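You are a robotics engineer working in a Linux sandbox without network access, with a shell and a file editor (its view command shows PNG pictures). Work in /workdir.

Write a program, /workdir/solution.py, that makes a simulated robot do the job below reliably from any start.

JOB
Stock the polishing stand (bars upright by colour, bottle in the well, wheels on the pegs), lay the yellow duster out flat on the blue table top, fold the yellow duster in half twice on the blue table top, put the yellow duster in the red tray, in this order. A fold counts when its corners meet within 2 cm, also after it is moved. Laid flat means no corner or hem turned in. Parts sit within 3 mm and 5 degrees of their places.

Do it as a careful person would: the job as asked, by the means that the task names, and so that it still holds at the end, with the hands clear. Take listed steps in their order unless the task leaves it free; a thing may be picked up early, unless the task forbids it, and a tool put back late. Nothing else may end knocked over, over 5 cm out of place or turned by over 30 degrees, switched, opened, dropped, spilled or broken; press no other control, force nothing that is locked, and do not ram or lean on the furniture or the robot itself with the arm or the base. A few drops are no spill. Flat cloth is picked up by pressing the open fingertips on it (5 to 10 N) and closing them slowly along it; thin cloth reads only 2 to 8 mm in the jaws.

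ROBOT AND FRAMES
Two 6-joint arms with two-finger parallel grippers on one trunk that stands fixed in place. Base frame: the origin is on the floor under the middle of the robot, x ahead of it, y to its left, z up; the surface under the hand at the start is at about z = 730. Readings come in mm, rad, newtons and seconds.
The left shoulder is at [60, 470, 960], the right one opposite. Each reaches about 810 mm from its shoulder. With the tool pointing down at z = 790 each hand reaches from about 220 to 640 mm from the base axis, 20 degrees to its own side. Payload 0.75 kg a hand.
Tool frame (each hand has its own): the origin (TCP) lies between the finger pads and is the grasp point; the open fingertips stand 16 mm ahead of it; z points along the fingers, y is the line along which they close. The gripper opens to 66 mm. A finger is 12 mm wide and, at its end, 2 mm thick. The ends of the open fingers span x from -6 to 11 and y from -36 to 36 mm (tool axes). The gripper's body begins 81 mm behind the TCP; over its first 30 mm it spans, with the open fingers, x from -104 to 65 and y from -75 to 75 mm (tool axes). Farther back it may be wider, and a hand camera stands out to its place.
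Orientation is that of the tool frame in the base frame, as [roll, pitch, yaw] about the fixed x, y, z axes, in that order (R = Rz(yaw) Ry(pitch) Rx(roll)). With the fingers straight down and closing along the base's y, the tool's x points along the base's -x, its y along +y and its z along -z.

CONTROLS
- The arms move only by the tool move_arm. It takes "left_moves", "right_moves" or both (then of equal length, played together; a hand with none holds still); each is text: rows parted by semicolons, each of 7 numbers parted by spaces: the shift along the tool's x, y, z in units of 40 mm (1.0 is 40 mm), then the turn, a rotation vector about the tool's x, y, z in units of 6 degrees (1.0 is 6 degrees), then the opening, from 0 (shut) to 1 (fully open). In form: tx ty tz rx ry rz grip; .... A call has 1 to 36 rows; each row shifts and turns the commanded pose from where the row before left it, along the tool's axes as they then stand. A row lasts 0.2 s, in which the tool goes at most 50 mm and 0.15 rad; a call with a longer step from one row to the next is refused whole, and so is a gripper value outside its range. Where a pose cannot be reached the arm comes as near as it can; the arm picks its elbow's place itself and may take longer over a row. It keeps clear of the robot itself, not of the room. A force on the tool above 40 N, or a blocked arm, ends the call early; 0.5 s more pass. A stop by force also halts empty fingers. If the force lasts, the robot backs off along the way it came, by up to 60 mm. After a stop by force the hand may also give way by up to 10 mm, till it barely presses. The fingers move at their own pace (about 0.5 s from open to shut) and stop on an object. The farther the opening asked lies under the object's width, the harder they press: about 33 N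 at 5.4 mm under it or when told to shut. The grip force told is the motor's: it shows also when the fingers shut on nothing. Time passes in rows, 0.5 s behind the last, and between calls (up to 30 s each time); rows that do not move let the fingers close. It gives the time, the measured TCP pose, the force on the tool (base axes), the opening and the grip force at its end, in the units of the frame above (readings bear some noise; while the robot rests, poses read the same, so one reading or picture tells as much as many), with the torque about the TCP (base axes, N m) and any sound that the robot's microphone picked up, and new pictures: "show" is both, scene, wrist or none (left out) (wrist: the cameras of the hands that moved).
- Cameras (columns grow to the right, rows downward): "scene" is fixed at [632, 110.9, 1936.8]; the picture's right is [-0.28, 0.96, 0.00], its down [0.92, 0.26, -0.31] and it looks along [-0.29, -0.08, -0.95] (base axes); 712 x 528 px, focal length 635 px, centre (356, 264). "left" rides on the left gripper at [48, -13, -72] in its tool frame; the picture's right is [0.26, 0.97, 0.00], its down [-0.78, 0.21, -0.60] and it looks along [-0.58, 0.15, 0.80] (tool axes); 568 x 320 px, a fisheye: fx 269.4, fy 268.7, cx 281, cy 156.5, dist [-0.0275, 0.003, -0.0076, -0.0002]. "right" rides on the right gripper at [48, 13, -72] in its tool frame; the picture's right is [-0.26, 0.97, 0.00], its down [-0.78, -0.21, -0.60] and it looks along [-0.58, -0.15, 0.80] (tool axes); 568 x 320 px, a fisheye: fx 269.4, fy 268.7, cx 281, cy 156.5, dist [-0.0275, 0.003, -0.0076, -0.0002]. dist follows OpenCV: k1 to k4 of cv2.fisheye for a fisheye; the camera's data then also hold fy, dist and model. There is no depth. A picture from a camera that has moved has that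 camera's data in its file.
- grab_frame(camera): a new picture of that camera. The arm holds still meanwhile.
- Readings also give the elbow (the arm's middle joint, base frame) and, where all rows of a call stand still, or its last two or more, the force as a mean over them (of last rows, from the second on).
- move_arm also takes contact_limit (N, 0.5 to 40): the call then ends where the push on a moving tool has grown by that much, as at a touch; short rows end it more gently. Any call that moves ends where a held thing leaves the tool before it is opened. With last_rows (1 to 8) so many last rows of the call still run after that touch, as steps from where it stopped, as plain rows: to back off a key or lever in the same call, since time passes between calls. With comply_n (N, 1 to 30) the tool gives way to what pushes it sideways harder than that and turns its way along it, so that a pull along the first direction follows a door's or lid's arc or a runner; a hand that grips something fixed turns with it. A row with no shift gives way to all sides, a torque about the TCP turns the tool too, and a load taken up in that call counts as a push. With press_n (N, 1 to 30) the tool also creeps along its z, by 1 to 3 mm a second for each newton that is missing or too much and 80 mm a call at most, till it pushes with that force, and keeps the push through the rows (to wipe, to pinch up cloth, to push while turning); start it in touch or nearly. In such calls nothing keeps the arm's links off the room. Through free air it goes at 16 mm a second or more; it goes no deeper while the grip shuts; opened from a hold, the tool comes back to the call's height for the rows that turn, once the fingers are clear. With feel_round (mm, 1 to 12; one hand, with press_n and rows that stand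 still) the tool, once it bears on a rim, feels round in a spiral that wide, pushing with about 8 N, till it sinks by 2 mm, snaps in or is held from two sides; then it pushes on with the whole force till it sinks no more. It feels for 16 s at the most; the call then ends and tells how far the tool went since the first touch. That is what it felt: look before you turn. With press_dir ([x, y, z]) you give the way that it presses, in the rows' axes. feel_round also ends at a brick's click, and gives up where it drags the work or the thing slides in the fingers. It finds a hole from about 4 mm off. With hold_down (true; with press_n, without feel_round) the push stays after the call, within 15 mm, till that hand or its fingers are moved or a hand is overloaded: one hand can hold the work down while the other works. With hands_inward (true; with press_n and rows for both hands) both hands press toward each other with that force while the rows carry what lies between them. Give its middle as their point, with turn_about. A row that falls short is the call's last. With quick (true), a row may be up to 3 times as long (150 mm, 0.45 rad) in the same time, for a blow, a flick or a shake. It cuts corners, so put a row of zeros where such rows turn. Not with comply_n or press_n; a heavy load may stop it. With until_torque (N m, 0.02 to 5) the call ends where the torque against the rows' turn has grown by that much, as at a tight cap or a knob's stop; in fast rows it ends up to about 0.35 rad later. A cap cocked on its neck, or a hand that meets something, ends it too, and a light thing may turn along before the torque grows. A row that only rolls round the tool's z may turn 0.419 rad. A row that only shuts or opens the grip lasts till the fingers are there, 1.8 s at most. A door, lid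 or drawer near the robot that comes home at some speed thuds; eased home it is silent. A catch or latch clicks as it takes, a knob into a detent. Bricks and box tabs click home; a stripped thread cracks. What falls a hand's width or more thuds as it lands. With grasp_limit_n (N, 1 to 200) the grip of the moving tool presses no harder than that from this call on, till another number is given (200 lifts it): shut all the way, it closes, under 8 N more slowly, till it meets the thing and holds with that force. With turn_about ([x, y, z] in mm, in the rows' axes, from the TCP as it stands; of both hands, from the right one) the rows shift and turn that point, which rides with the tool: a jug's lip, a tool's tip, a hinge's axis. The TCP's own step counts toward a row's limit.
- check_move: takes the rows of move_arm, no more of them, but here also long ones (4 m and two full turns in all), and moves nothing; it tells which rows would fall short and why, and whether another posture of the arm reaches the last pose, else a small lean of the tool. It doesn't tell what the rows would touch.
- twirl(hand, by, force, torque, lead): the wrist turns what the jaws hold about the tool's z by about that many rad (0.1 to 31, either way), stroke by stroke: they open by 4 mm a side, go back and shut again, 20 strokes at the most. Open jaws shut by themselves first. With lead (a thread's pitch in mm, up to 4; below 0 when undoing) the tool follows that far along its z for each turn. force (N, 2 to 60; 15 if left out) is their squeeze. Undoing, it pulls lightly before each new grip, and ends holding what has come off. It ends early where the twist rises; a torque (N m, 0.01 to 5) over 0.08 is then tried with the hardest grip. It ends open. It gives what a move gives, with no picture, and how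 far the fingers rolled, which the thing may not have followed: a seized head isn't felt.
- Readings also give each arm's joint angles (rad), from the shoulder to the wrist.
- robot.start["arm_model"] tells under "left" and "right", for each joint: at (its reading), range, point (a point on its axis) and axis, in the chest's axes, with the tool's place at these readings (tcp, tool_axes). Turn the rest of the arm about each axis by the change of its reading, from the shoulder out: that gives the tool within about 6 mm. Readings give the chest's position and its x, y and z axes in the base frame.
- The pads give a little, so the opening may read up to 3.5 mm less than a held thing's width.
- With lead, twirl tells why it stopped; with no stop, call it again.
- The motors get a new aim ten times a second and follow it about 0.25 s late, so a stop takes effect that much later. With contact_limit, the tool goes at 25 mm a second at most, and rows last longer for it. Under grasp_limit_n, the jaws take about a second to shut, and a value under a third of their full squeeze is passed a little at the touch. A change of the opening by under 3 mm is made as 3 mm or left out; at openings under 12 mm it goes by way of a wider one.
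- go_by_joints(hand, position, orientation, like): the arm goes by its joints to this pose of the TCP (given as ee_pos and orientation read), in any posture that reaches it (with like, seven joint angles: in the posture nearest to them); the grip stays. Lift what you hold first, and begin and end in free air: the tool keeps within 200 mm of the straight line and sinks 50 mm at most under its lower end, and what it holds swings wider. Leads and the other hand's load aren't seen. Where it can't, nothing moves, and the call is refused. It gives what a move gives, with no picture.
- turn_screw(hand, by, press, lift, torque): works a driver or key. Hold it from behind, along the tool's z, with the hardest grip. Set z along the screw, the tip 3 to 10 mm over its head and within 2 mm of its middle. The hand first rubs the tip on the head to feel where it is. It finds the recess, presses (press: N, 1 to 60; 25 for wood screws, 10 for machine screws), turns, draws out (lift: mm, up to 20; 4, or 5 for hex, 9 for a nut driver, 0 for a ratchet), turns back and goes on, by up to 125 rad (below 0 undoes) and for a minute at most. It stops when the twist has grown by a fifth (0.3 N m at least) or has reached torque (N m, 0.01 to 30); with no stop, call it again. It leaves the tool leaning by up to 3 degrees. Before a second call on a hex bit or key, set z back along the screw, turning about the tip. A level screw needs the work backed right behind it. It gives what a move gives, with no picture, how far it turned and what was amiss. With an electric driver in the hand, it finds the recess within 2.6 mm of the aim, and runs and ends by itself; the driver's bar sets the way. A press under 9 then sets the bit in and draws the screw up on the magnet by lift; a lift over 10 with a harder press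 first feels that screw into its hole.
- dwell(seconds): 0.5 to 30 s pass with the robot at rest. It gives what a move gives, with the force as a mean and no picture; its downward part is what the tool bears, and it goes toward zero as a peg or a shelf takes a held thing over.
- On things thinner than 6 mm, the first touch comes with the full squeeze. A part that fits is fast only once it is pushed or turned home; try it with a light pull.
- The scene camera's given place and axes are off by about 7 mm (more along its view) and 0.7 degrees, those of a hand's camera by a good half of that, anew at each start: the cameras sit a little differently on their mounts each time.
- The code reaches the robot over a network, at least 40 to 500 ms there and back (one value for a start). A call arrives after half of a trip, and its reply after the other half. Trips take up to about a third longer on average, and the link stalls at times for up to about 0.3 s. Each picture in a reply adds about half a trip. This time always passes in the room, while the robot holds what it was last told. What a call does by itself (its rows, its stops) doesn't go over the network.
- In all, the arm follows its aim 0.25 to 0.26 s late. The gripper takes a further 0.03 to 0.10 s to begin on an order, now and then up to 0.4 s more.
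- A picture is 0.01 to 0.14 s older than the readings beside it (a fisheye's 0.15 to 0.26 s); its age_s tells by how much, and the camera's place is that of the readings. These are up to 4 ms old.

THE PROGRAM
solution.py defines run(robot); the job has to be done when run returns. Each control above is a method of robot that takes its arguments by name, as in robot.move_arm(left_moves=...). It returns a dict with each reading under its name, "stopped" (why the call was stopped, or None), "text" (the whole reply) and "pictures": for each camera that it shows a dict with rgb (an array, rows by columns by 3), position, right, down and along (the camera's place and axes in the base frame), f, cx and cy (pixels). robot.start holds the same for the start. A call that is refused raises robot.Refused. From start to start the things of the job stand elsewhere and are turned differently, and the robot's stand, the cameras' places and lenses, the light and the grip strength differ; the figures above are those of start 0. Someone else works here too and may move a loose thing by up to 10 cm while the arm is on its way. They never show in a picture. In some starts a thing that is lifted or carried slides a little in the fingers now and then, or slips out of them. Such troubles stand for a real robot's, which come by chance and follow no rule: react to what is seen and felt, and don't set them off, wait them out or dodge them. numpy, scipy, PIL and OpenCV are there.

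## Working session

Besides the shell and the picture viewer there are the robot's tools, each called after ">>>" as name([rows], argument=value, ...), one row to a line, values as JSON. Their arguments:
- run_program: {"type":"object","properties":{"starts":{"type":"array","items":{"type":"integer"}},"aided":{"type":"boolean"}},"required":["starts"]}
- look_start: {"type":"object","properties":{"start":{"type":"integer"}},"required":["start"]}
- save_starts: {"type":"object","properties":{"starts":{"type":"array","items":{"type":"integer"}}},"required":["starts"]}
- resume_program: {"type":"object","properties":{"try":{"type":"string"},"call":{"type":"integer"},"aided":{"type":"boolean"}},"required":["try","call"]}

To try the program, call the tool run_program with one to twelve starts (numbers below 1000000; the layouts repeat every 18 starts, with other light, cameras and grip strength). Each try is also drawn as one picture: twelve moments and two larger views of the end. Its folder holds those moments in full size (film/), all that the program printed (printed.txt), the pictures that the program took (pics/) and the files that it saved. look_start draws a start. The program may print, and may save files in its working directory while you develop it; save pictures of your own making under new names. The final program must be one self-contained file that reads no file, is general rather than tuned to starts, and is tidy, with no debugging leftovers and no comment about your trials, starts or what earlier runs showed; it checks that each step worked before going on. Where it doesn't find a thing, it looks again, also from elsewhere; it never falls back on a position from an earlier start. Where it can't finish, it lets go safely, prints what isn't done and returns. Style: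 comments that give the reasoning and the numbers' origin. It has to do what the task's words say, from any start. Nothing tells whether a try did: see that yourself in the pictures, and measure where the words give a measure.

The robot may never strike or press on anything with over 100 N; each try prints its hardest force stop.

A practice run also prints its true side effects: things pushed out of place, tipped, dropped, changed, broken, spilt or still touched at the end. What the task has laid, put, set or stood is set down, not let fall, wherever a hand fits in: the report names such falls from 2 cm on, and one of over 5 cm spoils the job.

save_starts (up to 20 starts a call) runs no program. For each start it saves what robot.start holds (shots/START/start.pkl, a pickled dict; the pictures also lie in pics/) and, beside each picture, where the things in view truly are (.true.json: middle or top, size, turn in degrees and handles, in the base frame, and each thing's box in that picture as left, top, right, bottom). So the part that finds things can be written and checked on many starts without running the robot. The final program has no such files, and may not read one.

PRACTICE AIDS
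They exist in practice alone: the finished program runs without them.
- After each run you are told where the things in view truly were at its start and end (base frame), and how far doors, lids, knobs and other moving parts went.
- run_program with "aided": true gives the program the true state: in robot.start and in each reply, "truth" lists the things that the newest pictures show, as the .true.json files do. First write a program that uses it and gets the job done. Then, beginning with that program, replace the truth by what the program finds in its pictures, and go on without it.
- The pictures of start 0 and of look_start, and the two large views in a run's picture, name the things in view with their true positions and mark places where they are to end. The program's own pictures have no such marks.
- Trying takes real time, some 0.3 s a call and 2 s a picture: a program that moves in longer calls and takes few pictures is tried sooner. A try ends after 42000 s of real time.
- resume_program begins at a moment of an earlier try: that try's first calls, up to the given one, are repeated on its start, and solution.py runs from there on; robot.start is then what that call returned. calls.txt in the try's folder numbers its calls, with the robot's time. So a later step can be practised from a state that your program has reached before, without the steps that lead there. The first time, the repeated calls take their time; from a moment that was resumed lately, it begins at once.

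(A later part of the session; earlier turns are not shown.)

```bash
cd /workdir && cat src/40_parts.py src/45_room.py
```

```text
# ---------------------------------------------------------------- finding the parts

def lathed(*profile):
    return np.vstack([ring(radius, z, 20) for radius, z in profile])


# Each kind about its middle, own z up as it is to stand. `coloured` leaves out the bottle's white cap.
SHAPES = {"bar": box_points(-11, 11, -17, 17, -36, 36),
          "bottle": lathed((16, -40), (16, 12), (9, 40)),
          "wheel": lathed((25, -9), (25, 9))}
COLOURED = dict(SHAPES, bottle=lathed((16, -40), (16, 12), (14, 19), (9, 26)))
TRAY_HALF, TRAY_RIM, TRAY_FLOOR = 105.0, 25.0, 4.0
TRAY = box_points(-TRAY_HALF, TRAY_HALF, -TRAY_HALF, TRAY_HALF, 0, TRAY_RIM)
KINDS = {"blue": "bar", "green": "bar", "brown": "bar", "red": "bottle", "grey": "wheel"}
# The ways a kind can rest on the table: upright first, then as it may lie after a fall.
ON_SIDE = rot_y(np.pi / 2)
STANCES = {"bar": [np.eye(3), ON_SIDE, ON_SIDE @ rot_z(np.pi / 2)], "bottle": [np.eye(3), ON_SIDE],
           "wheel": [np.eye(3)]}


def resting(kind, x, y, yaw=0.0, stance=np.eye(3)):
    return Pose(at((x, y), -(SHAPES[kind] @ stance[2]).min()), rot_z(yaw) @ stance)


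def drum_edges(radius, low, high, eye, rims):
    """The two sides of a cylinder about z, and what shows from `eye` of the rims at these heights."""
    edges = []
    for z in rims:
        rim = edge_ring((0, 0, z), radius, ANY, -1, int(2.5 * radius))
        end_shows = eye[2] > high if z == high else eye[2] < low
        edges.append(rim[end_shows | (np.sum(rim[:, 3:6] * (eye - rim[:, :3]), 1) > 0)])
    if norm(eye[:2]) > 1.3 * radius:
        for side in (-1, 1):
            out = rot_z(np.arctan2(eye[1], eye[0]) + side * np.arccos(radius / norm(eye[:2])))[:, 0]
            edges.append(edge_line(radius * out + low * UP, radius * out + high * UP, out, ANY, 2.0))
    return edges


def part_edges(kind, eye):
    """The edges of a part that show from `eye`, in its own frame."""
    if kind == "wheel":
        face = 9.0 * np.sign(eye[2])
        return np.vstack(drum_edges(25.0, -9, 9, eye, (-9, 9)) + [edge_ring((0, 0, face), 5.5, ANY, 1, 24)])
    if kind == "bottle":
        return np.vstack(drum_edges(16.0, -40, 12, eye, [-40]) + drum_edges(8.7, 27, 40, eye, [40]))
    half, edges = np.diag(SHAPES[kind].max(0)), []
    for k, a, b in itertools.product(range(3), (-1, 1), (-1, 1)):
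        faces = a * half[k - 1], b * half[k - 2]
        if any((eye - face) @ face > 0 for face in faces):
            edges.append(edge_line(sum(faces) - half[k], sum(faces) + half[k], unit(faces[0]), ANY, 2.0))
    return np.vstack(edges)


def sharpened(view, kind, pose_of, spread, reaches=(5, 3, 2)):
    """The pose pose_of(x) at which a part's edges lie on the picture's, and the share of them that do."""
    x, hits, sought = fit_edges(view, lambda eye: part_edges(kind, eye.p), lambda x: pose_of(x).inv() * view.pose,
                                spread, reaches)
    return pose_of(x), hits / max(sought, 30)


class Part:
    def __init__(self, colour, pose, match=1.0):
        self.colour, self.kind, self.pose, self.match = colour, KINDS[colour], pose, match

    @property
    def upright(self):
        return abs(self.pose.R[2, 2]) > 0.9

    @property
    def points(self):
        return self.pose(SHAPES[self.kind])


class Outline:
    """The free border of a patch of colour, to which the outline of a convex body is fitted."""

    def __init__(self, view, blob):
        self.view, self.blob = view, blob
        contours = cv2.findContours(blob.astype(np.uint8), cv2.RETR_EXTERNAL, cv2.CHAIN_APPROX_NONE)[0]
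        border = np.vstack(contours)[:, 0]
        border = border[view.shows(border) & grown(view.clear, -2)[border[:, 1], border[:, 0]]]
        # Outlines are convex in a pinhole picture, so work in one that looks straight at the patch.
        ahead = view.lens.rays(mask_pixels(blob).mean(0))
        across = unit(np.cross((0, 1, 0), ahead))
        self.axes = np.c_[across, np.cross(ahead, across), ahead]
        self.border = self.flat(view.lens.rays(border[::max(1, len(border) // 120)]))

    def flat(self, camera_points):
        X = camera_points @ self.axes
        return X[:, :2] / np.maximum(X[:, 2:], 1e-3) * self.view.lens.focal[0]

    def misses(self, points):
        """Pixels by which the border lies outside the body's outline."""
        flat = self.flat(self.view.pose.inv()(points))
        hull = flat[cv2.convexHull(flat.astype(np.float32), returnPoints=False)[:, 0]]
        sides = unit(np.roll(hull, -1, 0) - hull)
        normals = np.c_[sides[:, 1], -sides[:, 0]]
        return (self.border @ normals.T - np.sum(normals * hull, 1)).max(1) + 1.0    # colour ends a pixel early

    def fit(self, shape, pose_of, spread):
        """The pose pose_of(x) that fits best. A last unknown takes up how generously the patch was cut."""
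        spread = np.r_[spread, 1.5]
        x = np.zeros(len(spread))
        for scale in (6.0, 1.2):
            x = least_squares(lambda v: np.r_[softened(self.misses(pose_of(v[:-1])(shape)) + v[-1], scale),
                                              2 * v / spread], x, x_scale=spread, max_nfev=15).x
        return pose_of(x[:-1])

    def match(self, points):
        """The overlap of patch and body, as a part of what either covers in the clear."""
        body, blob = self.view.silhouette(points), grown(self.blob, 1)
        return np.sum(body & blob & self.view.clear) / max(1, np.sum((body | blob) & self.view.clear))


def part_in(view, blob, colour):
    """The resting part that explains a patch best, or None."""
    kind, outline, found = KINDS[colour], Outline(view, blob), []
    if len(outline.border) < 12:
        return None
    for stance in STANCES[kind]:
        lying = stance[2, 2] < 0.5
        x, y, _ = view.lift(mask_pixels(blob).mean(0), resting(kind, 0, 0, 0, stance).p[2] - TABLE_Z)
        yaws = np.arange(0, 180, 45) if kind == "bar" else np.arange(0, 360, 60) if lying else [0]
        for yaw in np.radians(yaws):
            pose = outline.fit(COLOURED[kind], lambda v: resting(kind, x + v[0], y + v[1], yaw + v[2], stance),
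                               (30, 30, 1.0))
            # A part counts as fallen only where that explains its patch clearly better.
            found.append(Part(colour, pose, outline.match(pose(COLOURED[kind])) - 0.05 * lying))
        if max(part.match for part in found) > 0.86:
            break
    part = max(found, key=lambda part: part.match)
    rough = part.pose
    part.pose = sharpened(view, kind, lambda v: rough.moved((v[0], v[1], 0), v[2] * UP), (4, 4, 0.3), (3, 2, 2))[0]
    return part


def patches(view, colour, region):
    """Patches of a part's colour with holes and notches filled, each with its area in mm2."""
    mask = view.painted(colour) & region
    if colour == "grey":
        mask &= view.light > 0.8 * np.median(view.light[region & view.clear])
    for blob in blobs(grown(grown(mask, -1), 1), 40):
        pixels = mask_pixels(blob)
        filled = cv2.fillConvexPoly(blob.astype(np.uint8), cv2.convexHull(pixels.astype(np.int32)), 1) > 0
        distance = norm(view.lift(pixels.mean(0), 20) - view.pose.p)
        yield filled, filled.sum() * (distance / view.lens.focal[0]) ** 2


class Finder(World):
    """Keeps track of the loose parts."""

    def __init__(self, robot):
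        super().__init__(robot)
        self.loose, self.seated, self.tray, self.heap = [], [], None, np.zeros((0, 3))

    def find_tray(self, view):
        """The tray is the one large red thing on the table. True if it is found."""
        for blob, area in patches(view, "red", self.over_table(view.spots(), 10)):
            if area > 15000:
                outline, (x, y, _) = Outline(view, blob), view.lift(mask_pixels(blob).mean(0), 10)
                fits = [outline.fit(TRAY, lambda v: on_table(x + v[0], y + v[1], yaw + v[2]), (40, 40, 1.0))
                        for yaw in (0.0, 45 * DEG)]
                best = max(fits, key=lambda pose: outline.match(pose(TRAY)))
                if outline.match(best(TRAY)) > 0.85:
                    self.tray = on_table(*best.p[:2], wrap(best.yaw, np.pi / 2))
                    return True
        return False

    def on_stand(self, points, margin=0.0):
        return (np.abs(self.stand.inv()(points)[..., :2]) < np.add(PLATE_HALF, margin)).all(-1)

    def parts_seen(self, view):
        region = self.over_table(view.spots(), 10) | self.over_table(view.spots(80), 10)
        stand = view.silhouette(self.stand(box_points(*STAND_BOX)))
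        for body in [part.points for part in self.seated] + [self.tray(TRAY)]:
            region &= ~grown(view.silhouette(body), 3)
        region &= ~grown(grown(view.painted("yellow"), -1), 4)      # the duster's shaded folds look brown
        seen = []
        for colour, kind in KINDS.items():
            found = []
            for blob, area in patches(view, colour, region & ~grown(stand, 2) if kind == "wheel" else region):
                # From a bar's end face (750 mm2) to its broadside (2900), less what may be hidden.
                part = part_in(view, blob, colour) if 450 < area < 5000 else None
                if part and part.match > 0.62 and self.over_table(part.pose.p, -5):
                    found.append(part)
            found.sort(key=lambda part: -part.match)
            seen += found[:len(PEGS) if kind == "wheel" else 1]
        return seen

    def notice(self, view):
        """Bring the loose parts up to date with a picture. Returns those that it shows."""
        def plain(part):
            shown = view.shows(view.project(part.points)).mean()
            return shown > 0.7 and norm(part.pose.p - view.pose.p) < 380 if view.arm else shown > 0.55

        def same(a, b):
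            return a.colour == b.colour and (a.kind != "wheel" or norm(a.pose.p - b.pose.p) < 40)

        def gone(part):
            return plain(part) and not view.painted(part.colour)[view.silhouette(part.points)].mean() > 0.25

        seen = [part for part in self.parts_seen(view) if plain(part)]
        if view.arm is None:
            self.heap = view.lift(mask_pixels(grown(view.painted("yellow"), -1))[::10], 10)
        self.loose = seen + [old for old in self.loose if not any(same(old, new) for new in seen) and not gone(old)]
        return seen
# ---------------------------------------------------------------- keeping the hand clear

TIP_X = 3.4                             # the middle of the fingertips along the tool's x
FLIGHT = 105.0                          # over the table; the tallest thing, the bottle in its well, is 86


def spaced(*ranges):
    return np.array(list(itertools.product(*(np.linspace(a, b, int((b - a) / 14) + 2) if b > a else [a]
                                             for a, b in ranges))))


# The gripper's body as described, and a box round the camera.
HAND_BODY = np.vstack([spaced((-104, 65), (-75, 75), (-81, -81)), spaced((30, 72), (-34, 34), (-61, -61)),
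                       spaced((72, 72), (-34, 34), (-110, -75)), spaced((65, 65), (-75, 75), (-125, -95)),
                       spaced((-104, -104), (-40, 40), (-125, -95)), spaced((45, 45), (-40, 40), (-200, -140))])


def hand_points(width):
    """Points on the hand in the tool frame. The fingers widen and thicken from their tips on."""
    fingers = [(x, side * (width / 2 + out), TIP - up) for up in range(0, 76, 6) for side in (-1, 1)
               for x in (-1.4 - 0.19 * up, 8.2 + 0.15 * up) for out in (0.0, 2 + 0.6 * up)]
    return np.vstack([fingers, HAND_BODY])


class Columns:
    """Obstacles as upright columns: (pose, half sizes, rounding, top over the table) each."""

    def __init__(self, columns):
        self.middles = np.array([pose.p[:2] for pose, *_ in columns])
        self.turns = np.exp(-1j * np.array([pose.yaw for pose, *_ in columns]))
        self.halves, self.radii, self.tops = (np.array([column[k] for column in columns], float) for k in (1, 2, 3))

    def clearance(self, points):
        local = ((points[:, None, :2] - self.middles) @ (1, 1j)) * self.turns
        dx, dy = np.abs(local.real) - self.halves[:, 0], np.abs(local.imag) - self.halves[:, 1]
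        aside = np.hypot(dx.clip(0), dy.clip(0)) + np.maximum(dx, dy).clip(None, 0) - self.radii
        over = points[:, 2:] - TABLE_Z - self.tops
        return (np.hypot(aside.clip(0), over.clip(0)) + np.maximum(aside, over).clip(None, 0)).min()


class Pilot(Finder):
    """Moves the hands between the things."""

    def obstacles(self, but=None):
        stand = self.stand
        columns = [(on_table(PLATFORM_X - 500, 0), (500, 590), 0, PLATFORM_Z - TABLE_Z),
                   (self.table * Pose((TABLE_HALF[0] + 470, 0, 0)), (500, 2000), 0, 2000),    # the wall's rails
                   (self.tray, (TRAY_HALF, TRAY_HALF), 0, TRAY_RIM),
                   (stand * Pose((np.mean(RACK[:2]), np.mean(RACK[2:]), 0)),
                    (np.ptp(RACK[:2]) / 2, np.ptp(RACK[2:]) / 2), 0, RACK_TOP),
                   (stand * Pose((*WELL, 0)), (0, 0), WELL_RADIUS, RACK_TOP)]
        columns += [(stand * Pose((*peg, 0)), (0, 0), 5, PEG_TOP) for peg in PEGS]
        for part in self.loose + self.seated:
            if part is but:
                continue
            top = part.points[:, 2].max() - TABLE_Z
            if part.upright and part.kind != "bar":
                columns.append((part.pose, (0, 0), SHAPES[part.kind][:, 0].max(), top))
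            else:
                (x, y), size, angle = cv2.minAreaRect(part.points[:, :2].astype(np.float32))
                columns.append((on_table(x, y, angle * DEG), np.divide(size, 2), 0, top))
        return Columns(columns)

    def fly(self, arm, goal, load=np.zeros((0, 3)), opening=None, but=None):
        """Swing to a goal, by the lowest arc that keeps the hand and its load (tool frame) clear."""
        columns, here = self.obstacles(but), arm.pose
        points = np.vstack([hand_points(max(arm.width, opening or 0)), load])
        enough = min(15.0, columns.clearance(here(points)) - 3, columns.clearance(goal(points)) - 3)
        ways = []
        for height in (0, FLIGHT + 10, FLIGHT + 50, FLIGHT + 100):
            a, b = (pose.raised(max(0.0, TABLE_Z + height - pose(points)[:, 2].min())) for pose in (here, goal))
            path = (line(here, a) if a.p[2] > here.p[2] else []) + arm.swing(b, a)
            path += line(b, goal) if b.p[2] > goal.p[2] else []
            ways.append((min(columns.clearance(pose(points)) for pose in path), path))
            if ways[-1][0] > enough:
                break
        return self.play({arm: max(ways, key=lambda way: way[0])[1]}, None if opening is None else {arm: opening})
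```

```bash
cd /workdir && cat src/50_stock.py dev/debug.py dev/main_s1.py dev/main_c1.py build.py dev/replay.py dev/off.py mont.py
```

```text
# ---------------------------------------------------------------- stocking the stand

SYMMETRIES = {"bar": [np.eye(3), np.diag([-1, -1, 1]), np.diag([1, -1, -1]), np.diag([-1, 1, -1])],
              "bottle": [rot_z(k * 15 * DEG) for k in range(24)]}
SYMMETRIES["wheel"] = SYMMETRIES["bottle"]
SQUEEZE = {"bar": 25.0, "bottle": 18.0, "wheel": 18.0}      # N; felt and thin plastic get the lighter grip


class Grip:
    """A way to hold a kind of part: `tool` is the tool's pose in the part's frame."""

    def __init__(self, kind, heading, lean):
        # The fingers cross the part's axis at `cross` and end `beyond` it: high on a bar and clear of
        # the rack, on the bottle's straight side, and with 3 mm to spare under them on a wheel.
        cross, beyond = {"bar": (23.0, 12.0), "bottle": (2.0, 12.0), "wheel": (1.5, 5.5)}[kind]
        if lean < -40 * DEG:
            beyond = 5.0                # these grips are for a fallen part, which lies low
        R = hand_turn(heading, lean)
        self.tool = Pose(cross * UP + R @ (-TIP_X, 0, beyond - TIP), R)
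        self.width = np.ptp(SHAPES[kind] @ R[:, 1])
        self.opening = min(FULL_OPEN, self.width + 16)
        self.square = abs(np.sin(2 * heading)) < 0.1


# Leaning forward lengthens the reach. A fallen part is stood up by leaning from +42 to -48 degrees.
LEANS = np.radians([0, 8, 16, 24, 31, 37, 42, 46, 50, -12, -24, -36, -48, -90])
# Where a bar's faces can't be got at, it is taken across a diagonal and moved into the open.
DIAGONAL = np.arctan2(11, 17)
GRIPS = {kind: [Grip(kind, heading, lean) for lean in LEANS for heading in headings]
         for kind, headings in (("bar", (0, np.pi / 2, DIAGONAL, -DIAGONAL)), ("bottle", [0]), ("wheel", [0]))}


def hovering(tool, height):
    """The tool drawn back along the fingers till their tips are so high over the table."""
    tips = tool((TIP_X, 0, TIP))[2] - TABLE_Z
    return tool.backed(max(0.0, height - tips) / -tool.R[2, 2])


class Seat:
    """A part's place. `rim` is how far over it the part meets the pocket, well or peg."""

    def __init__(self, colour, pose, rim=0.0):
        self.colour, self.pose, self.rim = colour, pose, rim


class Stocker(Pilot):

    def seats(self):
        """Bars, bottle, wheels. The far seats come first, so that no filled one is in the hand's way."""
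        def seat(colour, xy, top):
            return Seat(colour, self.stand * Pose((*xy, PLATE_TOP - SHAPES[KINDS[colour]][:, 2].min())), top - PLATE_TOP)

        def far_first(seats):
            return sorted(seats, key=lambda seat: -norm(seat.pose.p - self.right.shoulder))

        order = max(itertools.permutations(range(3)), key=lambda order: self.tag_votes[range(3), order].sum())
        return (far_first([seat(BAR_COLOURS[k], pocket, RACK_TOP) for k, pocket in zip(order, POCKETS)])
                + [seat("red", WELL, RACK_TOP)] + far_first([seat("grey", peg, PEG_TOP) for peg in PEGS]))

    def merit(self, arm, tool, opening, underside, columns):
        """How well a hand fits at a pose, and the gap that it leaves to other things; None if it can't be there."""
        if abs(tool.R[2, 1]) > 0.2 or tool.R[2, 2] > -0.55 or arm.room(tool) < 0:
            return None
        hover = hovering(tool, FLIGHT)
        room = min(arm.room(pose) for pose in (tool, hover, tool.raised(FLIGHT)))
        points = hand_points(opening)
        if room < 0 or tool(points)[:, 2].min() < underside + 2 or tool(HAND_BODY)[:, 2].min() < underside + 12:
            return None
        gap = min(columns.clearance(pose(points)) for pose in (tool, tool.toward(hover, 0.5), hover))
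        q = arm.solve(tool)
        lean = np.arccos(min(1.0, -tool.R[2, 2]))
        return min(gap, 14) + 30 * min(room, 0.2) - 7 * lean - 2 * abs(q[3]) - 1.5 * abs(q[5]), gap

    def holds(self, part, pose, spare, least):
        """For each arm and grip, the best tool pose at a part's pose, with a gap of at least `least`."""
        columns, best = self.obstacles(part), {}
        underside = pose(SHAPES[part.kind])[:, 2].min()
        for arm, grip, turn in itertools.product(self.arms, GRIPS[part.kind], SYMMETRIES[part.kind]):
            tool = pose * Pose(R=turn) * grip.tool
            merit = self.merit(arm, tool, min(grip.width + spare, FULL_OPEN), underside, columns)
            if merit and merit[1] >= least and merit[0] > best.get((arm, grip), (-99,))[0]:
                best[arm, grip] = merit[0], tool
        return best

    def free_spots(self, part):
        """Places on the table where a part can be set down to be taken anew, the roomiest nearby first."""
        columns, spots = self.obstacles(part), []
        for x, y in itertools.product(range(-190, 120, 40), range(-440, 200, 40)):
            spot = self.table((x, y, 0))
            gap = min(columns.clearance(spot[None]), norm(self.heap - spot).min(initial=999))
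            if gap > 55 and not self.on_stand(spot, 45):
                spots.append((min(gap, 110) - 0.08 * norm(spot - part.pose.p), spot[:2]))
        return [spot for _, spot in sorted(spots, key=lambda pair: -pair[0])[:14]]

    def plan(self, part, seat):
        """The next carry on the way to the seat: arm, grip, the tool's pose at both ends, and the goal."""
        def carry(picks, puts, goal):
            common = [key for key in picks if key in puts and (key[1].square or goal is not seat)]
            if common:
                key = max(common, key=lambda key: picks[key][0] + puts[key][0] + 30 * key[1].square)
                return (*key, picks[key][1], puts[key][1], goal)
            return None

        for least in (7.0, 2.0):
            picks, finals = self.holds(part, part.pose, 16, least), self.holds(part, seat.pose, 8, least)
            if carry(picks, finals, seat):
                return carry(picks, finals, seat)
            # No one grip suits both ends: go by way of a free spot, turning the part or standing it up.
            yaws = self.stand.yaw + np.radians((0, 90, 45, 135) if part.kind == "bar" else [0])
            spots = self.free_spots(part) if picks and finals else []
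            for spot, yaw in itertools.product(spots, yaws):
                stop = Seat(part.colour, resting(part.kind, *spot, yaw))
                between = self.holds(part, stop.pose, 16, 10.0)
                if carry(between, finals, seat) and carry(picks, between, stop):
                    return carry(picks, between, stop)
            for spot, yaw in itertools.product([] if part.upright else spots[:5], np.radians(range(0, 360, 45))):
                stop = Seat(part.colour, Pose(at(spot, part.pose.p[2] - TABLE_Z), rot_z(yaw) @ part.pose.R))
                between = self.holds(part, stop.pose, 16, 10.0)
                if carry(between, self.holds(part, resting(part.kind, *spot), 16, 10.0), stop) and \
                        carry(picks, between, stop):
                    return carry(picks, between, stop)
        return None

    def search(self, colour):
        """Look for loose parts of a colour: from above, then with the hands out of the way, then with them."""
        def found():
            return [part for part in self.loose if part.colour == colour]

        self.notice(self.look())
        if not found():
            self.park()
            self.notice(self.look())
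        for y, x in itertools.product(range(-400, 401, 160), (-150, 60)):
            if found():
                break
            spot = self.table((x, y, 0))
            arm = min(self.arms, key=lambda arm: norm(arm.shoulder - spot))
            for yaw, lean in ((0, 0), (0, 25), (70, 0), (-70, 0), (130, 0), (-130, 0)):
                pose = self.viewpoint(arm, spot, np.arctan2(*(spot - arm.shoulder)[1::-1]) + yaw * DEG, lean * DEG, 200)
                if pose:
                    self.park(self.other(arm))
                    self.fly(arm, pose, opening=FULL_OPEN)
                    self.notice(self.look(arm))
                    break
        return found()

    def pick(self, arm, part, grip, tool):
        """Take a part. Returns it as last seen, or None if it isn't where the plan had it or isn't gripped."""
        self.park(self.other(arm))
        top = part.points[:, 2].max() - TABLE_Z
        self.fly(arm, hovering(tool, FLIGHT + 10), opening=FULL_OPEN)
        for height in (top + 14, 0):
            seen = [new for new in self.notice(self.look(arm)) if new.colour == part.colour
                    and norm(new.pose.p - part.pose.p) < 15]
            if not seen:
                note("pick: not seen", part.colour)
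                self.loose = [other for other in self.loose if other is not part]
                self.go(arm, hovering(tool, FLIGHT + 10))
                return None
            turns = [rotvec(seen[0].pose.R @ turn @ part.pose.R.T) for turn in SYMMETRIES[part.kind]]
            turn = min(turns, key=norm) * (part.kind == "bar" or not part.upright)
            if norm(turn) > 15 * DEG:
                note("pick: turned", turn)
                self.go(arm, hovering(tool, FLIGHT + 10))
                return None
            note("pick: seen", part.colour, seen[0].match, seen[0].pose.p - part.pose.p, turn[2] / DEG)
            turn = rot_z(turn[2])
            tool, part = Pose(seen[0].pose.p + turn @ (tool.p - part.pose.p), turn @ tool.R), seen[0]
            if height:
                self.go(arm, hovering(tool, height), speed=15, opening=grip.opening)
        self.go(arm, tool.backed(8), speed=10)
        self.go(arm, tool, speed=5)
        self.hold_still({arm: 0}, 2, grasp_limit_n=SQUEEZE[part.kind])
        note("pick: shut", arm.width, grip.width, arm.pose.p - tool.p)
        if not (-7 if grip.square else -25) < arm.width - grip.width < 2.5:
            self.hold_still({arm: grip.opening})
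            self.go(arm, hovering(tool, FLIGHT + 10), speed=15)
            return None
        return part

    def held_pose(self, view, part, held):
        """Where the part sits in the tool frame, given where it last sat; None if the picture doesn't tell.

        Between the jaws it can slide along the tool's x and z, and turn about y.
        """
        hand = view.arm.pose

        def slid(start):
            return lambda v: hand * Pose(v[:3], rot(v[3:])) * start

        def spread(mm, degrees):
            return mm, 0.7, mm, 0.7 * DEG, degrees * DEG, 0.7 * DEG

        starts = [held] + [Pose((x, 0, z), rot_y(turn * DEG)) * held
                           for x, z, turn in ((0, 5, 0), (0, 10, 0), (5, 3, 0), (-5, 3, 0), (0, 2, 10), (0, 2, -10))]
        near = grown(view.silhouette(hand(held(SHAPES[part.kind]))), 50)
        for blob, _ in itertools.islice(patches(view, part.colour, near), 0 if part.kind == "wheel" else 1):
            starts.insert(1, hand.inv() * Outline(view, blob).fit(COLOURED[part.kind], slid(held), spread(8, 10)))
        best = None, 0.4
        for start in starts:
            pose, share = sharpened(view, part.kind, slid(start), spread(3, 2), (7, 4, 2, 2))
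            if share > best[1] + 0.05:
                best = hand.inv() * pose, share
            if best[1] > 0.7:
                break
        note("held", best[1], best[0] and (best[0].p - held.p, rotvec(best[0].R @ held.R.T) / DEG))
        return best[0]

    def stand_shift(self, view, hidden):
        """What carries the stand from its calibrated place to where this picture has it."""
        for body in [hidden] + [part.points for part in self.seated + self.loose]:
            view.cover(body, 4)
        guess = self.seen_from(view, "stand")
        x, hits, sought = fit_edges(view, STAND_EDGES, lambda x: guess.moved(x[:3], x[3:]),
                                    [2.0] * 3 + [0.3 * DEG] * 3, (6, 4, 2, 2))
        note("stand shift", hits, sought, x[:3], x[3:] / DEG)
        if hits < max(25, 0.5 * sought):
            return Pose()
        return view.pose * guess.moved(x[:3], x[3:]).inv() * self.stand.inv()

    def lower(self, arm, tool, rim):
        """Take the held part down to where the tool is at `tool`. True if it gets there."""
        def over():
            return arm.pose.p[2] - tool.p[2]

        def push(**options):
            self.hold_still({arm: 0}, 8, press_dir=list(arm.aim_R.T @ -UP), **options)
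            note("pushed", options, arm.pose.p - tool.p)

        # Each call starts from the measured pose, so these last steps in free air take out the joints' lag.
        self.go(arm, tool.raised(rim + 14), speed=10)
        for height in (9, 5):
            self.play({arm: [tool.raised(rim + height)]})
        note("entry", arm.pose.p - tool.raised(rim + 5).p)
        self.play({arm: [tool.raised(height) for height in np.arange(rim + 2, -5, -3)]}, pressing=True, contact_limit=6)
        note("lowered", arm.pose.p - tool.p, arm.force)
        if over() > 3 and arm.width > 10:
            push(press_n=7)
        if over() > rim - 5 > 0 and arm.width > 10:
            push(press_n=8, feel_round=4)
        return over() < max(4.0, 0.3 * rim)

    def put(self, arm, part, grip, tool, seat):
        """Carry the part just gripped to a seat and leave it there. False if it has to be found anew."""
        held, aim = grip.tool.inv(), tool * grip.tool.inv()
        shape = SHAPES[part.kind]
        held = Pose(arm.pose.inv()(part.pose.p) * (1, 0, 1), held.R)
        self.loose = [other for other in self.loose if other is not part]
        # Straight up, unless something stands so close that the part is better drawn out along the fingers.
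        here, columns = arm.pose, self.obstacles()
        gaps = [columns.clearance(pose(held(shape))) for pose in (here.raised(30), here.backed(30))]
        self.go(arm, here.raised(FLIGHT) if gaps[0] > min(8.0, gaps[1]) else here.backed(FLIGHT), speed=20)
        for attempt in range(4):
            # From back along the fingers the camera has both the part and the stand in view.
            tool = aim * held.inv()
            outlook = tool.backed((seat.rim + 32) / -tool.R[2, 2])
            if arm.width > 10:
                self.fly(arm, outlook, held(shape))
            if arm.width < 10:
                note("dropped")
                self.hold_still({arm: FULL_OPEN})
                return False
            view = self.look(arm)
            held = self.held_pose(view, part, held) or held
            shift = self.stand_shift(view, arm.pose(held(shape))) if seat.rim else Pose()
            tool = shift * aim * held.inv()
            note("aim shift", (shift * aim).p - aim.p)
            self.go(arm, Pose(at(tool.p, arm.pose.p[2] - TABLE_Z), tool.R), speed=15)
            if self.lower(arm, tool, seat.rim):
                break
            self.go(arm, tool.raised(seat.rim + 32), speed=10)
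        else:
            raise Failed("the %s would not go in" % part.kind)
        self.hold_still({arm: min(FULL_OPEN, grip.width + (8 if seat.rim else 16))}, 2)
        self.go(arm, hovering(tool, aim(shape)[:, 2].max() - TABLE_Z + 20), speed=10)
        self.go(arm, hovering(tool, FLIGHT + 10), opening=FULL_OPEN)
        placed = Part(part.colour, aim)
        if not seat.rim:
            self.loose.append(placed)
            return False
        self.seated.append(placed)
        view = self.look(arm)
        guess = shift * aim
        pose, share = sharpened(view, part.kind, lambda v: guess.moved(v[:3], v[3:]), [3.0] * 3 + [2 * DEG] * 3)
        note("placed", share, pose.p - guess.p, rotvec(pose.R @ guess.R.T) / DEG)
        return True

    def fill(self, seat):
        for _ in range(10):
            plans = [(part, self.plan(part, seat)) for part in self.search(seat.colour)]
            plans = [(part, plan) for part, plan in plans if plan]
            if not plans:
                continue
            part, (arm, grip, pick, put, goal) = max(plans, key=lambda pair: pair[1][4] is seat)
            note("PLAN", part.colour, part.pose.p, arm.name, "lean", np.arccos(-pick.R[2, 2]) / DEG, "width", grip.width, "direct", goal is seat)
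            part = self.pick(arm, part, grip, pick)
            if part and self.put(arm, part, grip, put, goal):
                return
        raise Failed("a %s is not in the stand" % KINDS[seat.colour])

    def stock(self):
        if not any(self.find_tray(self.look()) for _ in range(3)):
            raise Failed("the tray was not found")
        for seat in self.seats():
            self.fill(seat)
        self.park()
import pickle, time, traceback
np.set_printoptions(suppress=True, precision=1, linewidth=220)
_OUT = open('out.txt', 'w')
_STATE = {'n': 0, 't': 0, 'log': [], 'w0': time.time()}
def note(*words):
    print('[%d %.0fs %.0fw]' % (_STATE['n'], _STATE['t'], time.time() - _STATE['w0']), *[('%.2f' % w if isinstance(w, float) else w) for w in words], file=_OUT, flush=True)
class Spy:
    def __init__(s, robot): s.r = robot; s.start = robot.start; s.Refused = robot.Refused; s.truth = robot.start.get('truth')
    def __getattr__(s, name):
        def call(**k):
            r = getattr(s.r, name)(**k); _STATE['n'] += 1; _STATE['t'] = r.get('time', _STATE['t'])
            if r.get('truth'): s.truth = r['truth']
            s.last = r
            if r.get('stopped'): note('STOP', r['stopped'][:110])
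            ex = [l for l in r['text'].split('\n') if not l.startswith(('time', 'left_', 'right_', 'chest', 'left joints', 'right joints', 'taken', 'stopped'))]
            if ex: note('TEXT', ' / '.join(ex)[:200])
            return r
        return call
_look = World.look
def _spy_look(self, arm=None):
    v = _look(self, arm)
    d = dict(rgb=v.rgb.astype(np.uint8), lens=v.lens.__dict__, p=v.pose.p, R=v.pose.R, clear=np.packbits(v.clear), ref=v.reference, name=arm.name if arm else 'scene',
             truth=getattr(self.robot, 'truth', None), hands={a.name: (a.pose.p, a.pose.R, a.width) for a in self.arms}, given={k: self.given[k] + self.errors[k] for k in ('stand', 'table') if k in self.given})
    pickle.dump(d, open('v%03d.pkl' % _STATE['n'], 'wb'))
    v.number = _STATE['n']
    return v
World.look = _spy_look
def save_world(w, f='world.pkl'):
    pickle.dump(dict(errors=w.errors, given={k: (v.p, v.R) if isinstance(v, Pose) else v for k, v in w.given.items()}, refs=w.references), open(f, 'wb'))
class _P(pickle.Pickler):
    def persistent_id(s, o):
        if isinstance(o, Pose): return ('Pose', o.p, o.R)
        if isinstance(o, Arm): return ('Arm', o.name)
        if isinstance(o, (View, Matches, Spy)): return ('none',)
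        return None
def checkpoint(w, tag=''):
    note('CHECKPOINT', tag)
    d = {k: v for k, v in w.__dict__.items() if k not in ('robot', 'sightings', 'left', 'right', 'arms')}
    _P(open('ck%03d.pkl' % _STATE['n'], 'wb')).dump(dict(w=d, arms={a.name: a.__dict__ for a in w.arms}, n=_STATE['n'], truth=w.robot.truth))
def restore(cls, robot, path):
    w = cls.__new__(cls); w.robot = Spy(robot); w.left = Arm.__new__(Arm); w.right = Arm.__new__(Arm); w.arms = (w.left, w.right); w.sightings = []
    class U(pickle.Unpickler):
        def persistent_load(s, i): return Pose(i[1], i[2]) if i[0] == 'Pose' else getattr(w, i[1]) if i[0] == 'Arm' else None
    d = U(open(path, 'rb')).load(); w.__dict__.update(d['w'])
    for k, v in d['arms'].items(): getattr(w, k).__dict__.update(v)
    _STATE['n'] = d['n']
    if not w.robot.truth: w.robot.truth = d['truth']
    return w
def resumed(robot):
    """Path of the checkpoint named in dev/resume.txt if this run is a resumed one."""
    return '/workdir/runs/' + open('/workdir/dev/resume.txt').read().strip() if robot.start['time'] > 0.5 else None
def true(w, name): return [t for t in (w.robot.truth or []) if t['name'] == name]
def cloth_truth(w, tag=''):
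    t = true(w, 'yellow duster')
    if not t: note(tag, 'no cloth truth'); return None
    c = np.array(t[0]['own_corners']); c[:, 2] -= 730
    note(tag, 'CLOTH', c.astype(int).tolist(), 'sides', np.round(norm(c - np.roll(c, -1, 0))).astype(int).tolist(), 'top', t[0]['top_z'] - 730, 'open', t[0].get('lies_open'))
    return c
def report(w):
    for t in (w.robot.truth or []):
        if t['name'] in ('compound bar', 'felt wheel', 'polish bottle'):
            note('TRUE', t['name'], w.stand.inv()(t['centre']), t['yaw'], t['tilt'])
def run(robot):
    w = Stocker(Spy(robot))
    try:
        w.calibrate()
        for k, v in w.errors.items(): note(k, np.r_[v[:3], np.degrees(v[3:])] if 'mount' in k or k == 'scene' else np.degrees(v) if len(v) == 6 else v)
        note('stand', w.stand.p, w.stand.yaw / DEG, 'table', w.table.p, w.table.yaw / DEG, w.tag_votes.tolist())
        checkpoint(w)
        w.stock()
        w.look(); report(w)
        checkpoint(w)
    except Exception:
        note(traceback.format_exc())
def pinch(w, arm, xy, yaw, lean=0.0, opening=40.0, force=7.0, over=60):
    R = hand_turn(yaw, lean)
    tip = Pose(at(xy, 0) - R @ np.array([3.4, 0, TIP]), R)
    w.play({arm: arm.swing(tip.raised(over))}, {arm: opening})
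    w.settle({arm: tip.raised(over)}, 2, 1)
    w.go(arm, tip.raised(6), speed=15)
    w.look(arm)
    here = arm.pose
    w.play({arm: [here] * 6}, press_n=force, press_dir=list(arm.aim_R.T @ -UP))
    note('pressed', arm.pose.p - tip.p, arm.force)
    here = arm.pose
    w.play({arm: [here] * 10}, {arm: list(np.linspace(opening, 0, 9)[1:])}, press_n=force, press_dir=list(arm.aim_R.T @ -UP))
    note('shut', arm.pose.p - tip.p, arm.force, arm.width)
    return tip

def run(robot):
    w = World(Spy(robot))
    w.calibrate()
    for k, v in w.errors.items(): note(k, np.r_[v[:3], np.degrees(v[3:])] if 'mount' in k or k == 'scene' else np.degrees(v) if len(v) == 6 else v)
    note('stand', w.stand.p, w.stand.yaw / DEG, 'table', w.table.p, w.table.yaw / DEG, [t['top'] for t in w.robot.start['truth'] if t['name'] == 'blue table top'])
    w.look(); checkpoint(w)
    c = cloth_truth(w)
    mid = c[:, :2].mean(0)
    tips = {}
    for arm, k in ((w.left, 3), (w.right, 1)):
        xy = c[k, :2] + 18 * unit(mid - c[k, :2])
        yaw = np.arctan2(*(xy - arm.shoulder[:2])[::-1])
        for lean in np.arange(0, 46, 5) * DEG:
            if arm.room(Pose(at(xy, 110), hand_turn(yaw, lean))) > 0.02: break
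        note(arm.name, xy, yaw / DEG, lean / DEG)
        tips[arm] = pinch(w, arm, xy, yaw, lean, over=90)
        w.go(arm, tips[arm].raised(40), speed=15); w.look(arm); note('width', arm.width); cloth_truth(w)
    w.look(); cloth_truth(w); checkpoint(w)
    m = (c[1, :2] + c[3, :2]) / 2
    for half, h in ((150, 150), (175, 260)):
        w.play({a: line(a.pose, Pose(at((450, m[1] + s * half), h), tips[a].R), 15) for a, s in ((w.left, 1), (w.right, -1))})
        w.look(); w.look(w.left); w.look(w.right); cloth_truth(w); note(w.left.width, w.right.width, w.left.force, w.right.force)
    checkpoint(w)
import sys,glob
parts=sorted(glob.glob('/workdir/src/*.py'))
txt='\n\n'.join(open(p).read().strip('\n')+'\n' for p in parts)
if len(sys.argv)>1:
    txt+='\n\n'+open('/workdir/dev/debug.py').read()+'\n\n'+open(sys.argv[1]).read()
open('/workdir/solution.py','w').write(txt)
open('/workdir/dev/lib.py','w').write('\n\n'.join(open(p).read() for p in parts))
from off import *
import json,os
from PIL import Image
class Mock:
    class Refused(Exception): pass
    def __init__(s,start): s.start=pickle.load(open('/workdir/shots/%d/start.pkl'%start,'rb')); s.next=None
    def grab_frame(s,camera): return {'pictures':{camera:s.next}}
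def pic(f):
    d=json.load(open(f[:-4]+'.json'));d['rgb']=np.array(Image.open(f).convert('RGB'));return d
def views(run,w):
    out=[]
    for f in sorted(glob.glob('/workdir/runs/%s/pics/*.png'%run)):
        n,name=os.path.basename(f)[:-4].split('_')
        if int(n)==0: continue
        p=pic(f);w.robot.next=p
        arm={'left':w.left,'right':w.right}.get(name)
        if arm:
            arm.read_pose=given_pose(p)*w.given[name].inv();arm.read_q=arm.solve(arm.read_pose)
        else:
            for a in w.arms:
                o=np.sign(a.shoulder[1]);a.read_pose=Pose(a.shoulder+(215,o*170,10),hand_turn(o*20*DEG));a.read_q=a.solve(a.read_pose)
        out.append(w.look(arm));out[-1].n=int(n)
    return out
def loadck(path,w):
    class U(pickle.Unpickler):
        def persistent_load(s, i): return Pose(i[1], i[2]) if i[0] == 'Pose' else getattr(w, i[1]) if i[0] == 'Arm' else None
    d=U(open(path,'rb')).load();w.__dict__.update(d['w'])
    for k,v in d['arms'].items(): getattr(w,k).__dict__.update(v)
    return w
def truth(st): return json.load(open('/workdir/shots/%d/pics/000_scene.true.json'%st))['things']
from lib import *
import lib,pickle,glob,sys
sys.path.insert(0,'/workdir')
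from mont import mont
np.set_printoptions(suppress=True,precision=1,linewidth=220)
def load(f):
    d=pickle.load(open(f,'rb'));L=d['lens']
    pic=dict(rgb=d['rgb'],f=L['focal'][0],fy=L['focal'][1],cx=L['centre'][0],cy=L['centre'][1],dist=L['dist'])
    v=View(pic,Pose(d['p'],d['R']));v.clear=np.unpackbits(d['clear'])[:v.clear.size].reshape(v.clear.shape)>0;v.reference=d['ref'];v.d=d;v.name=d['name'];v.truth=d['truth']
    v.hands={k:Pose(p,R) for k,(p,R,w) in d['hands'].items()}
    return v
def img(v,s=1): return cv2.resize(v.rgb.astype(np.uint8),None,fx=s,fy=s,interpolation=cv2.INTER_CUBIC)
def dots(im,px,s=1,c=(255,0,255),r=1):
    for u in np.atleast_2d(px):
        if abs(u).max()<5000: cv2.circle(im,tuple(((u+.5)*s-.5).round().astype(int).tolist()),r,c,-1)
    return im
def show(ims,cols=2,s=1,labels=None,out='/workdir/v/a.png'): mont(ims,cols,s,out,labels)
import sys,cv2,numpy as np
def mont(ims,cols=2,scale=1.,out='v/a.png',labels=None):
    ims=[cv2.imread(i) if isinstance(i,str) else np.ascontiguousarray(i[:,:,::-1]) for i in ims]
    h=max(i.shape[0] for i in ims);w=max(i.shape[1] for i in ims)
    rows=-(-len(ims)//cols);H,W=int(h*scale),int(w*scale)
    m=np.zeros((rows*H,cols*W,3),np.uint8)
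    for k,i in enumerate(ims):
        i=cv2.resize(i,None,fx=scale,fy=scale,interpolation=cv2.INTER_CUBIC if scale>1 else cv2.INTER_AREA)[:H,:W].copy()
        if labels: cv2.putText(i,str(labels[k]),(3,14),0,.5,(255,0,255),1)
        m[k//cols*H:k//cols*H+i.shape[0],k%cols*W:k%cols*W+i.shape[1]]=i
    cv2.imwrite(out,m)
if __name__=='__main__':
    f=sys.argv[3:]
    mont(f,int(sys.argv[1]),float(sys.argv[2]),labels=[x.split('/')[-1][:-4] for x in f])
```

```bash
cd /workdir && cat > dev/main_w1.py <<'EOF'
SQUEEZE['wheel'] = 200
def wheel_truth(w, arm):
    ts = true(w, 'felt wheel')
    t = min(ts, key=lambda t: norm(np.array(t['centre']) - arm.pose.p))
    return np.array(t['centre']), t['tilt']
def lower(self, arm, tool, rim):
    if not rim: return _lower(self, arm, tool, rim)
    for off in ((0, 0), (0, 2), (0, -2.5), (2, 0), (-2, 0), (2, 2), (-3, 1), (0, 0)):
        t = tool.moved(tool.R @ np.array([*off, 0.]) * (1, 1, 0))
        self.go(arm, t.raised(rim + 14), speed=10)
        for height in (9, 6, 3):
            self.play({arm: [t.raised(rim + height)]})
        e = arm.pose.p - tool.raised(rim).p
        self.hold_still({arm: 0}, 3, press_dir=list(arm.aim_R.T @ -UP), press_n=5, feel_round=4)
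        self.look(arm)
        c, tilt = wheel_truth(self, arm)
        note('TRY', off, 'entry', e, 'end', arm.pose.p - tool.p, 'force', arm.force, 'true', c, tilt, arm.width)
        if tilt > 12: break
    if arm.pose.p[2] - tool.p[2] > 4:
        self.hold_still({arm: 0}, 8, press_dir=list(arm.aim_R.T @ -UP), press_n=7)
    note('END', arm.pose.p - tool.p)
    return True
_lower = Stocker.lower; Stocker.lower = lower
def run(robot):
    w = Stocker(Spy(robot))
    try:
        w.calibrate(); checkpoint(w)
        w.find_tray(w.look())
        for seat in w.seats()[4:6]:
            w.fill(seat)
        w.look(); report(w)
    except Exception:
        note(traceback.format_exc())
EOF
python3 build.py dev/main_w1.py; ls runs
```

```text
002_start1
003_start0
004_start0
005_start0
005_start11
005_start17
005_start5
006_start11
006_start5
007_start0
008_start0
009_start0
009_start17
010_start0
```

>>> run_program(starts=[0,1,2], aided=true)

```text
start 0: the program ran to its end; ended at 425 s after 156 calls; force stops 0; side effects: none; picture: runs/011_start0/film.png
truly, at the start (base frame, mm): compound bar middle [380.0, -221.0, 766.0], turned -118.0 degrees; compound bar middle [386.0, -277.0, 766.0], turned 44.0 degrees; compound bar middle [316.0, 28.0, 766.0], turned 109.0 degrees; felt wheel middle [332.0, -69.0, 739.0], turned 58.0 degrees; felt wheel middle [305.0, -216.0, 739.0], turned 76.0 degrees; felt wheel middle [303.0, -331.0, 739.0], turned 110.0 degrees; polish bottle middle [433.0, -381.0, 770.0], turned -48.0 degrees; yellow duster middle [505.0, 97.0, 750.0], its own corners [[527.0, 59.0, 731.0], [508.0, -37.0, 733.0], [458.0, 104.0, 799.0], [561.0, 197.0, 731.0]], 30% lying open; blue table top top [493.0, 80.0, 730.0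], turned 90.0 degrees; red tray top [450.0, 375.0, 734.0], turned 90.0 degrees; red tray middle [450.0, 375.0, 742.0], turned -90.0 degrees
truly, at the end (base frame, mm): compound bar middle [380.0, -221.0, 766.0], turned -118.0 degrees; compound bar middle [386.0, -277.0, 766.0], turned 44.0 degrees; compound bar middle [316.0, 28.0, 766.0], turned 109.0 degrees; felt wheel middle [500.0, -146.0, 747.0], turned 20.0 degrees; felt wheel middle [500.0, -230.0, 747.0], turned 71.0 degrees; felt wheel middle [303.0, -331.0, 739.0], turned 110.0 degrees; polish bottle middle [433.0, -381.0, 770.0], turned -48.0 degrees; yellow duster middle [505.0, 97.0, 750.0], its own corners [[527.0, 59.0, 731.0], [508.0, -37.0, 733.0], [458.0, 104.0, 799.0], [561.0, 197.0, 731.0]], 30% lying open; blue table top top [493.0, 80.0, 730.0], turned 90.0 degrees; red tray top [450.0, 375.0, 734.0], turned 90.0 degrees; white tray middle [192.0, 682.0, 740.0], turned 0.0 degrees; clothes brush middle [202.0, 870.0, 778.0], turned 14.0 degrees; folded blue shorts middle [230.0, 894.0, 754.0], turned 1.0 degrees; folded blue shorts middle [244.0, 887.0, 738.0], turned -1.0 degrees; brown spares box lid flap middle [428.0, -587.0, 731.0], turned to 0.0 degrees (shut 90.0, open 0.0); red tray middle [450.0, 375.0, 742.0], turned -90.0 degrees
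truly, parts that move: brown spares box left lid wing turns from 90 (shut) to 0 (open) degrees: 0 at the start, 0 to 0 on the way, 0 at the end; brown spares box lid flap turns from 90 (shut) to 0 (open) degrees: 0 at the start, 0 to 0 on the way, 0 at the end; brown spares box lid turns from 90 (shut) to 0 (open) degrees: 0 at the start, 0 to 0 on the way, 0 at the end; brown spares box left back ear turns from 90 (shut) to 0 (open) degrees: 0 at the start, 0 to 0 on the way, 0 at the end; brown spares box back wall turns from 90 (shut) to 0 (open) degrees: -0 at the start, -0 to -0 on the way, -0 at the end; brown spares box right lid wing turns from 90 (shut) to 0 (open) degrees: 0 at the start, 0 to 0 on the way, 0 at the end; brown spares box right side turns from 90 (shut) to 0 (open) degrees: 0 at the start, 0 to 0 on the way, 0 at the end

start 1: the program ran to its end; ended at 409 s after 156 calls; force stops 0; side effects: none; picture: runs/011_start1/film.png
truly, at the start (base frame, mm): compound bar middle [346.0, -251.0, 766.0], turned -25.0 degrees; compound bar middle [393.0, -380.0, 766.0], turned -12.0 degrees; compound bar middle [450.0, -95.0, 766.0], turned 85.0 degrees; felt wheel middle [331.0, -138.0, 739.0], turned 109.0 degrees; felt wheel middle [270.0, -233.0, 739.0], turned -90.0 degrees; felt wheel middle [272.0, -318.0, 739.0], turned 6.0 degrees; polish bottle middle [460.0, -449.0, 770.0], turned 62.0 degrees; yellow duster middle [494.0, 43.0, 746.0], its own corners [[521.0, 18.0, 731.0], [486.0, -81.0, 769.0], [434.0, 42.0, 763.0], [547.0, 149.0, 731.0]], 29% lying open; blue table top top [442.0, 30.0, 730.0], turned 90.0 degrees; red tray top [400.0, 325.0, 734.0], turned 90.0 degrees; red tray middle [400.0, 325.0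, 742.0], turned -90.0 degrees
truly, at the end (base frame, mm): compound bar middle [346.0, -251.0, 766.0], turned -25.0 degrees; compound bar middle [393.0, -380.0, 766.0], turned -12.0 degrees; compound bar middle [450.0, -95.0, 766.0], turned 85.0 degrees; felt wheel middle [331.0, -138.0, 739.0], turned 109.0 degrees; felt wheel middle [451.0, -279.0, 747.0], turned -83.0 degrees; felt wheel middle [450.0, -196.0, 747.0], turned 6.0 degrees; polish bottle middle [460.0, -449.0, 770.0], turned 62.0 degrees; yellow duster middle [494.0, 43.0, 746.0], its own corners [[521.0, 18.0, 731.0], [486.0, -81.0, 769.0], [434.0, 42.0, 763.0], [547.0, 149.0, 731.0]], 29% lying open; blue table top top [442.0, 30.0, 730.0], turned 90.0 degrees; red tray top [400.0, 325.0, 734.0], turned 90.0 degrees; white tray middle [142.0, 632.0, 740.0], turned 0.0 degrees; clothes brush middle [152.0, 820.0, 778.0], turned 14.0 degrees; folded blue shorts middle [180.0, 845.0, 754.0], turned 1.0 degrees; folded blue shorts middle [194.0, 837.0, 738.0], turned -1.0 degrees; brown spares box lid flap middle [378.0, -636.0, 731.0], turned to 0.0 degrees (shut 90.0, open 0.0); red tray middle [400.0, 325.0, 742.0], turned -90.0 degrees
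truly, parts that move: brown spares box left lid wing turns from 90 (shut) to 0 (open) degrees: 0 at the start, 0 to 0 on the way, 0 at the end; brown spares box lid flap turns from 90 (shut) to 0 (open) degrees: 0 at the start, 0 to 0 on the way, 0 at the end; brown spares box lid turns from 90 (shut) to 0 (open) degrees: 0 at the start, 0 to 0 on the way, 0 at the end; brown spares box right lid wing turns from 90 (shut) to 0 (open) degrees: 0 at the start, 0 to 0 on the way, 0 at the end; brown spares box back wall turns from 90 (shut) to 0 (open) degrees: -0 at the start, -0 to -0 on the way, -0 at the end; brown spares box right back ear turns from 90 (shut) to 0 (open) degrees: 0 at the start, 0 to 0 on the way, 0 at the end; brown spares box left back ear turns from 90 (shut) to 0 (open) degrees: 0 at the start, 0 to 0 on the way, 0 at the end

start 2: the program ran to its end; ended at 437 s after 157 calls; force stops 0; side effects: none; picture: runs/011_start2/film.png
truly, at the start (base frame, mm): compound bar middle [365.0, -97.0, 766.0], turned -58.0 degrees; compound bar middle [350.0, -277.0, 766.0], turned -146.0 degrees; compound bar middle [358.0, 100.0, 766.0], turned -93.0 degrees; felt wheel middle [356.0, 11.0, 739.0], turned 157.0 degrees; felt wheel middle [262.0, -129.0, 739.0], turned -120.0 degrees; felt wheel middle [262.0, -318.0, 739.0], turned -33.0 degrees; polish bottle middle [355.0, -344.0, 770.0], turned -60.0 degrees; yellow duster middle [482.0, 165.0, 745.0], its own corners [[507.0, 137.0, 731.0], [481.0, 27.0, 754.0], [413.0, 162.0, 759.0], [507.0, 285.0, 731.0]], 32% lying open; blue table top top [442.0, 130.0, 730.0], turned 90.0 degrees; red tray top [400.0, 425.0, 734.0], turned 90.0 degrees; red tray middle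 [400.0, 425.0, 742.0], turned -90.0 degrees
truly, at the end (base frame, mm): compound bar middle [365.0, -97.0, 766.0], turned -58.0 degrees; compound bar middle [350.0, -277.0, 766.0], turned -146.0 degrees; compound bar middle [358.0, 100.0, 766.0], turned -93.0 degrees; felt wheel middle [450.0, -180.0, 747.0], turned 118.0 degrees; felt wheel middle [450.0, -95.0, 747.0], turned 65.0 degrees; felt wheel middle [262.0, -318.0, 739.0], turned -33.0 degrees; polish bottle middle [355.0, -344.0, 770.0], turned -60.0 degrees; yellow duster middle [482.0, 165.0, 745.0], its own corners [[507.0, 137.0, 731.0], [481.0, 27.0, 754.0], [413.0, 162.0, 759.0], [507.0, 285.0, 731.0]], 32% lying open; blue table top top [442.0, 130.0, 730.0], turned 90.0 degrees; red tray top [400.0, 425.0, 734.0], turned 90.0 degrees; white tray middle [142.0, 732.0, 740.0], turned 0.0 degrees; red tray middle [400.0, 425.0, 742.0], turned -90.0 degrees; clothes brush middle [152.0, 920.0, 778.0], turned 14.0 degrees; folded blue shorts middle [180.0, 944.0, 754.0], turned 1.0 degrees; brown spares box lid flap middle [378.0, -537.0, 731.0], turned to 0.0 degrees (shut 90.0, open 0.0); folded blue shorts middle [194.0, 937.0, 738.0], turned -1.0 degrees
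truly, parts that move: brown spares box left lid wing turns from 90 (shut) to 0 (open) degrees: 0 at the start, 0 to 0 on the way, 0 at the end; brown spares box lid turns from 90 (shut) to 0 (open) degrees: 0 at the start, 0 to 0 on the way, 0 at the end; brown spares box left back ear turns from 90 (shut) to 0 (open) degrees: 0 at the start, 0 to 0 on the way, 0 at the end; brown spares box lid flap turns from 90 (shut) to 0 (open) degrees: 0 at the start, 0 to 0 on the way, 0 at the end; brown spares box back wall turns from 90 (shut) to 0 (open) degrees: -0 at the start, -0 to -0 on the way, -0 at the end; brown spares box right lid wing turns from 90 (shut) to 0 (open) degrees: 0 at the start, 0 to 0 on the way, 0 at the end; brown spares box front wall turns from 90 (shut) to 0 (open) degrees: -0 at the start, -0 to -0 on the way, -0 at the end; brown spares box left side turns from 90 (shut) to 0 (open) degrees: 0 at the start, 0 to 0 on the way, 0 at the end
```

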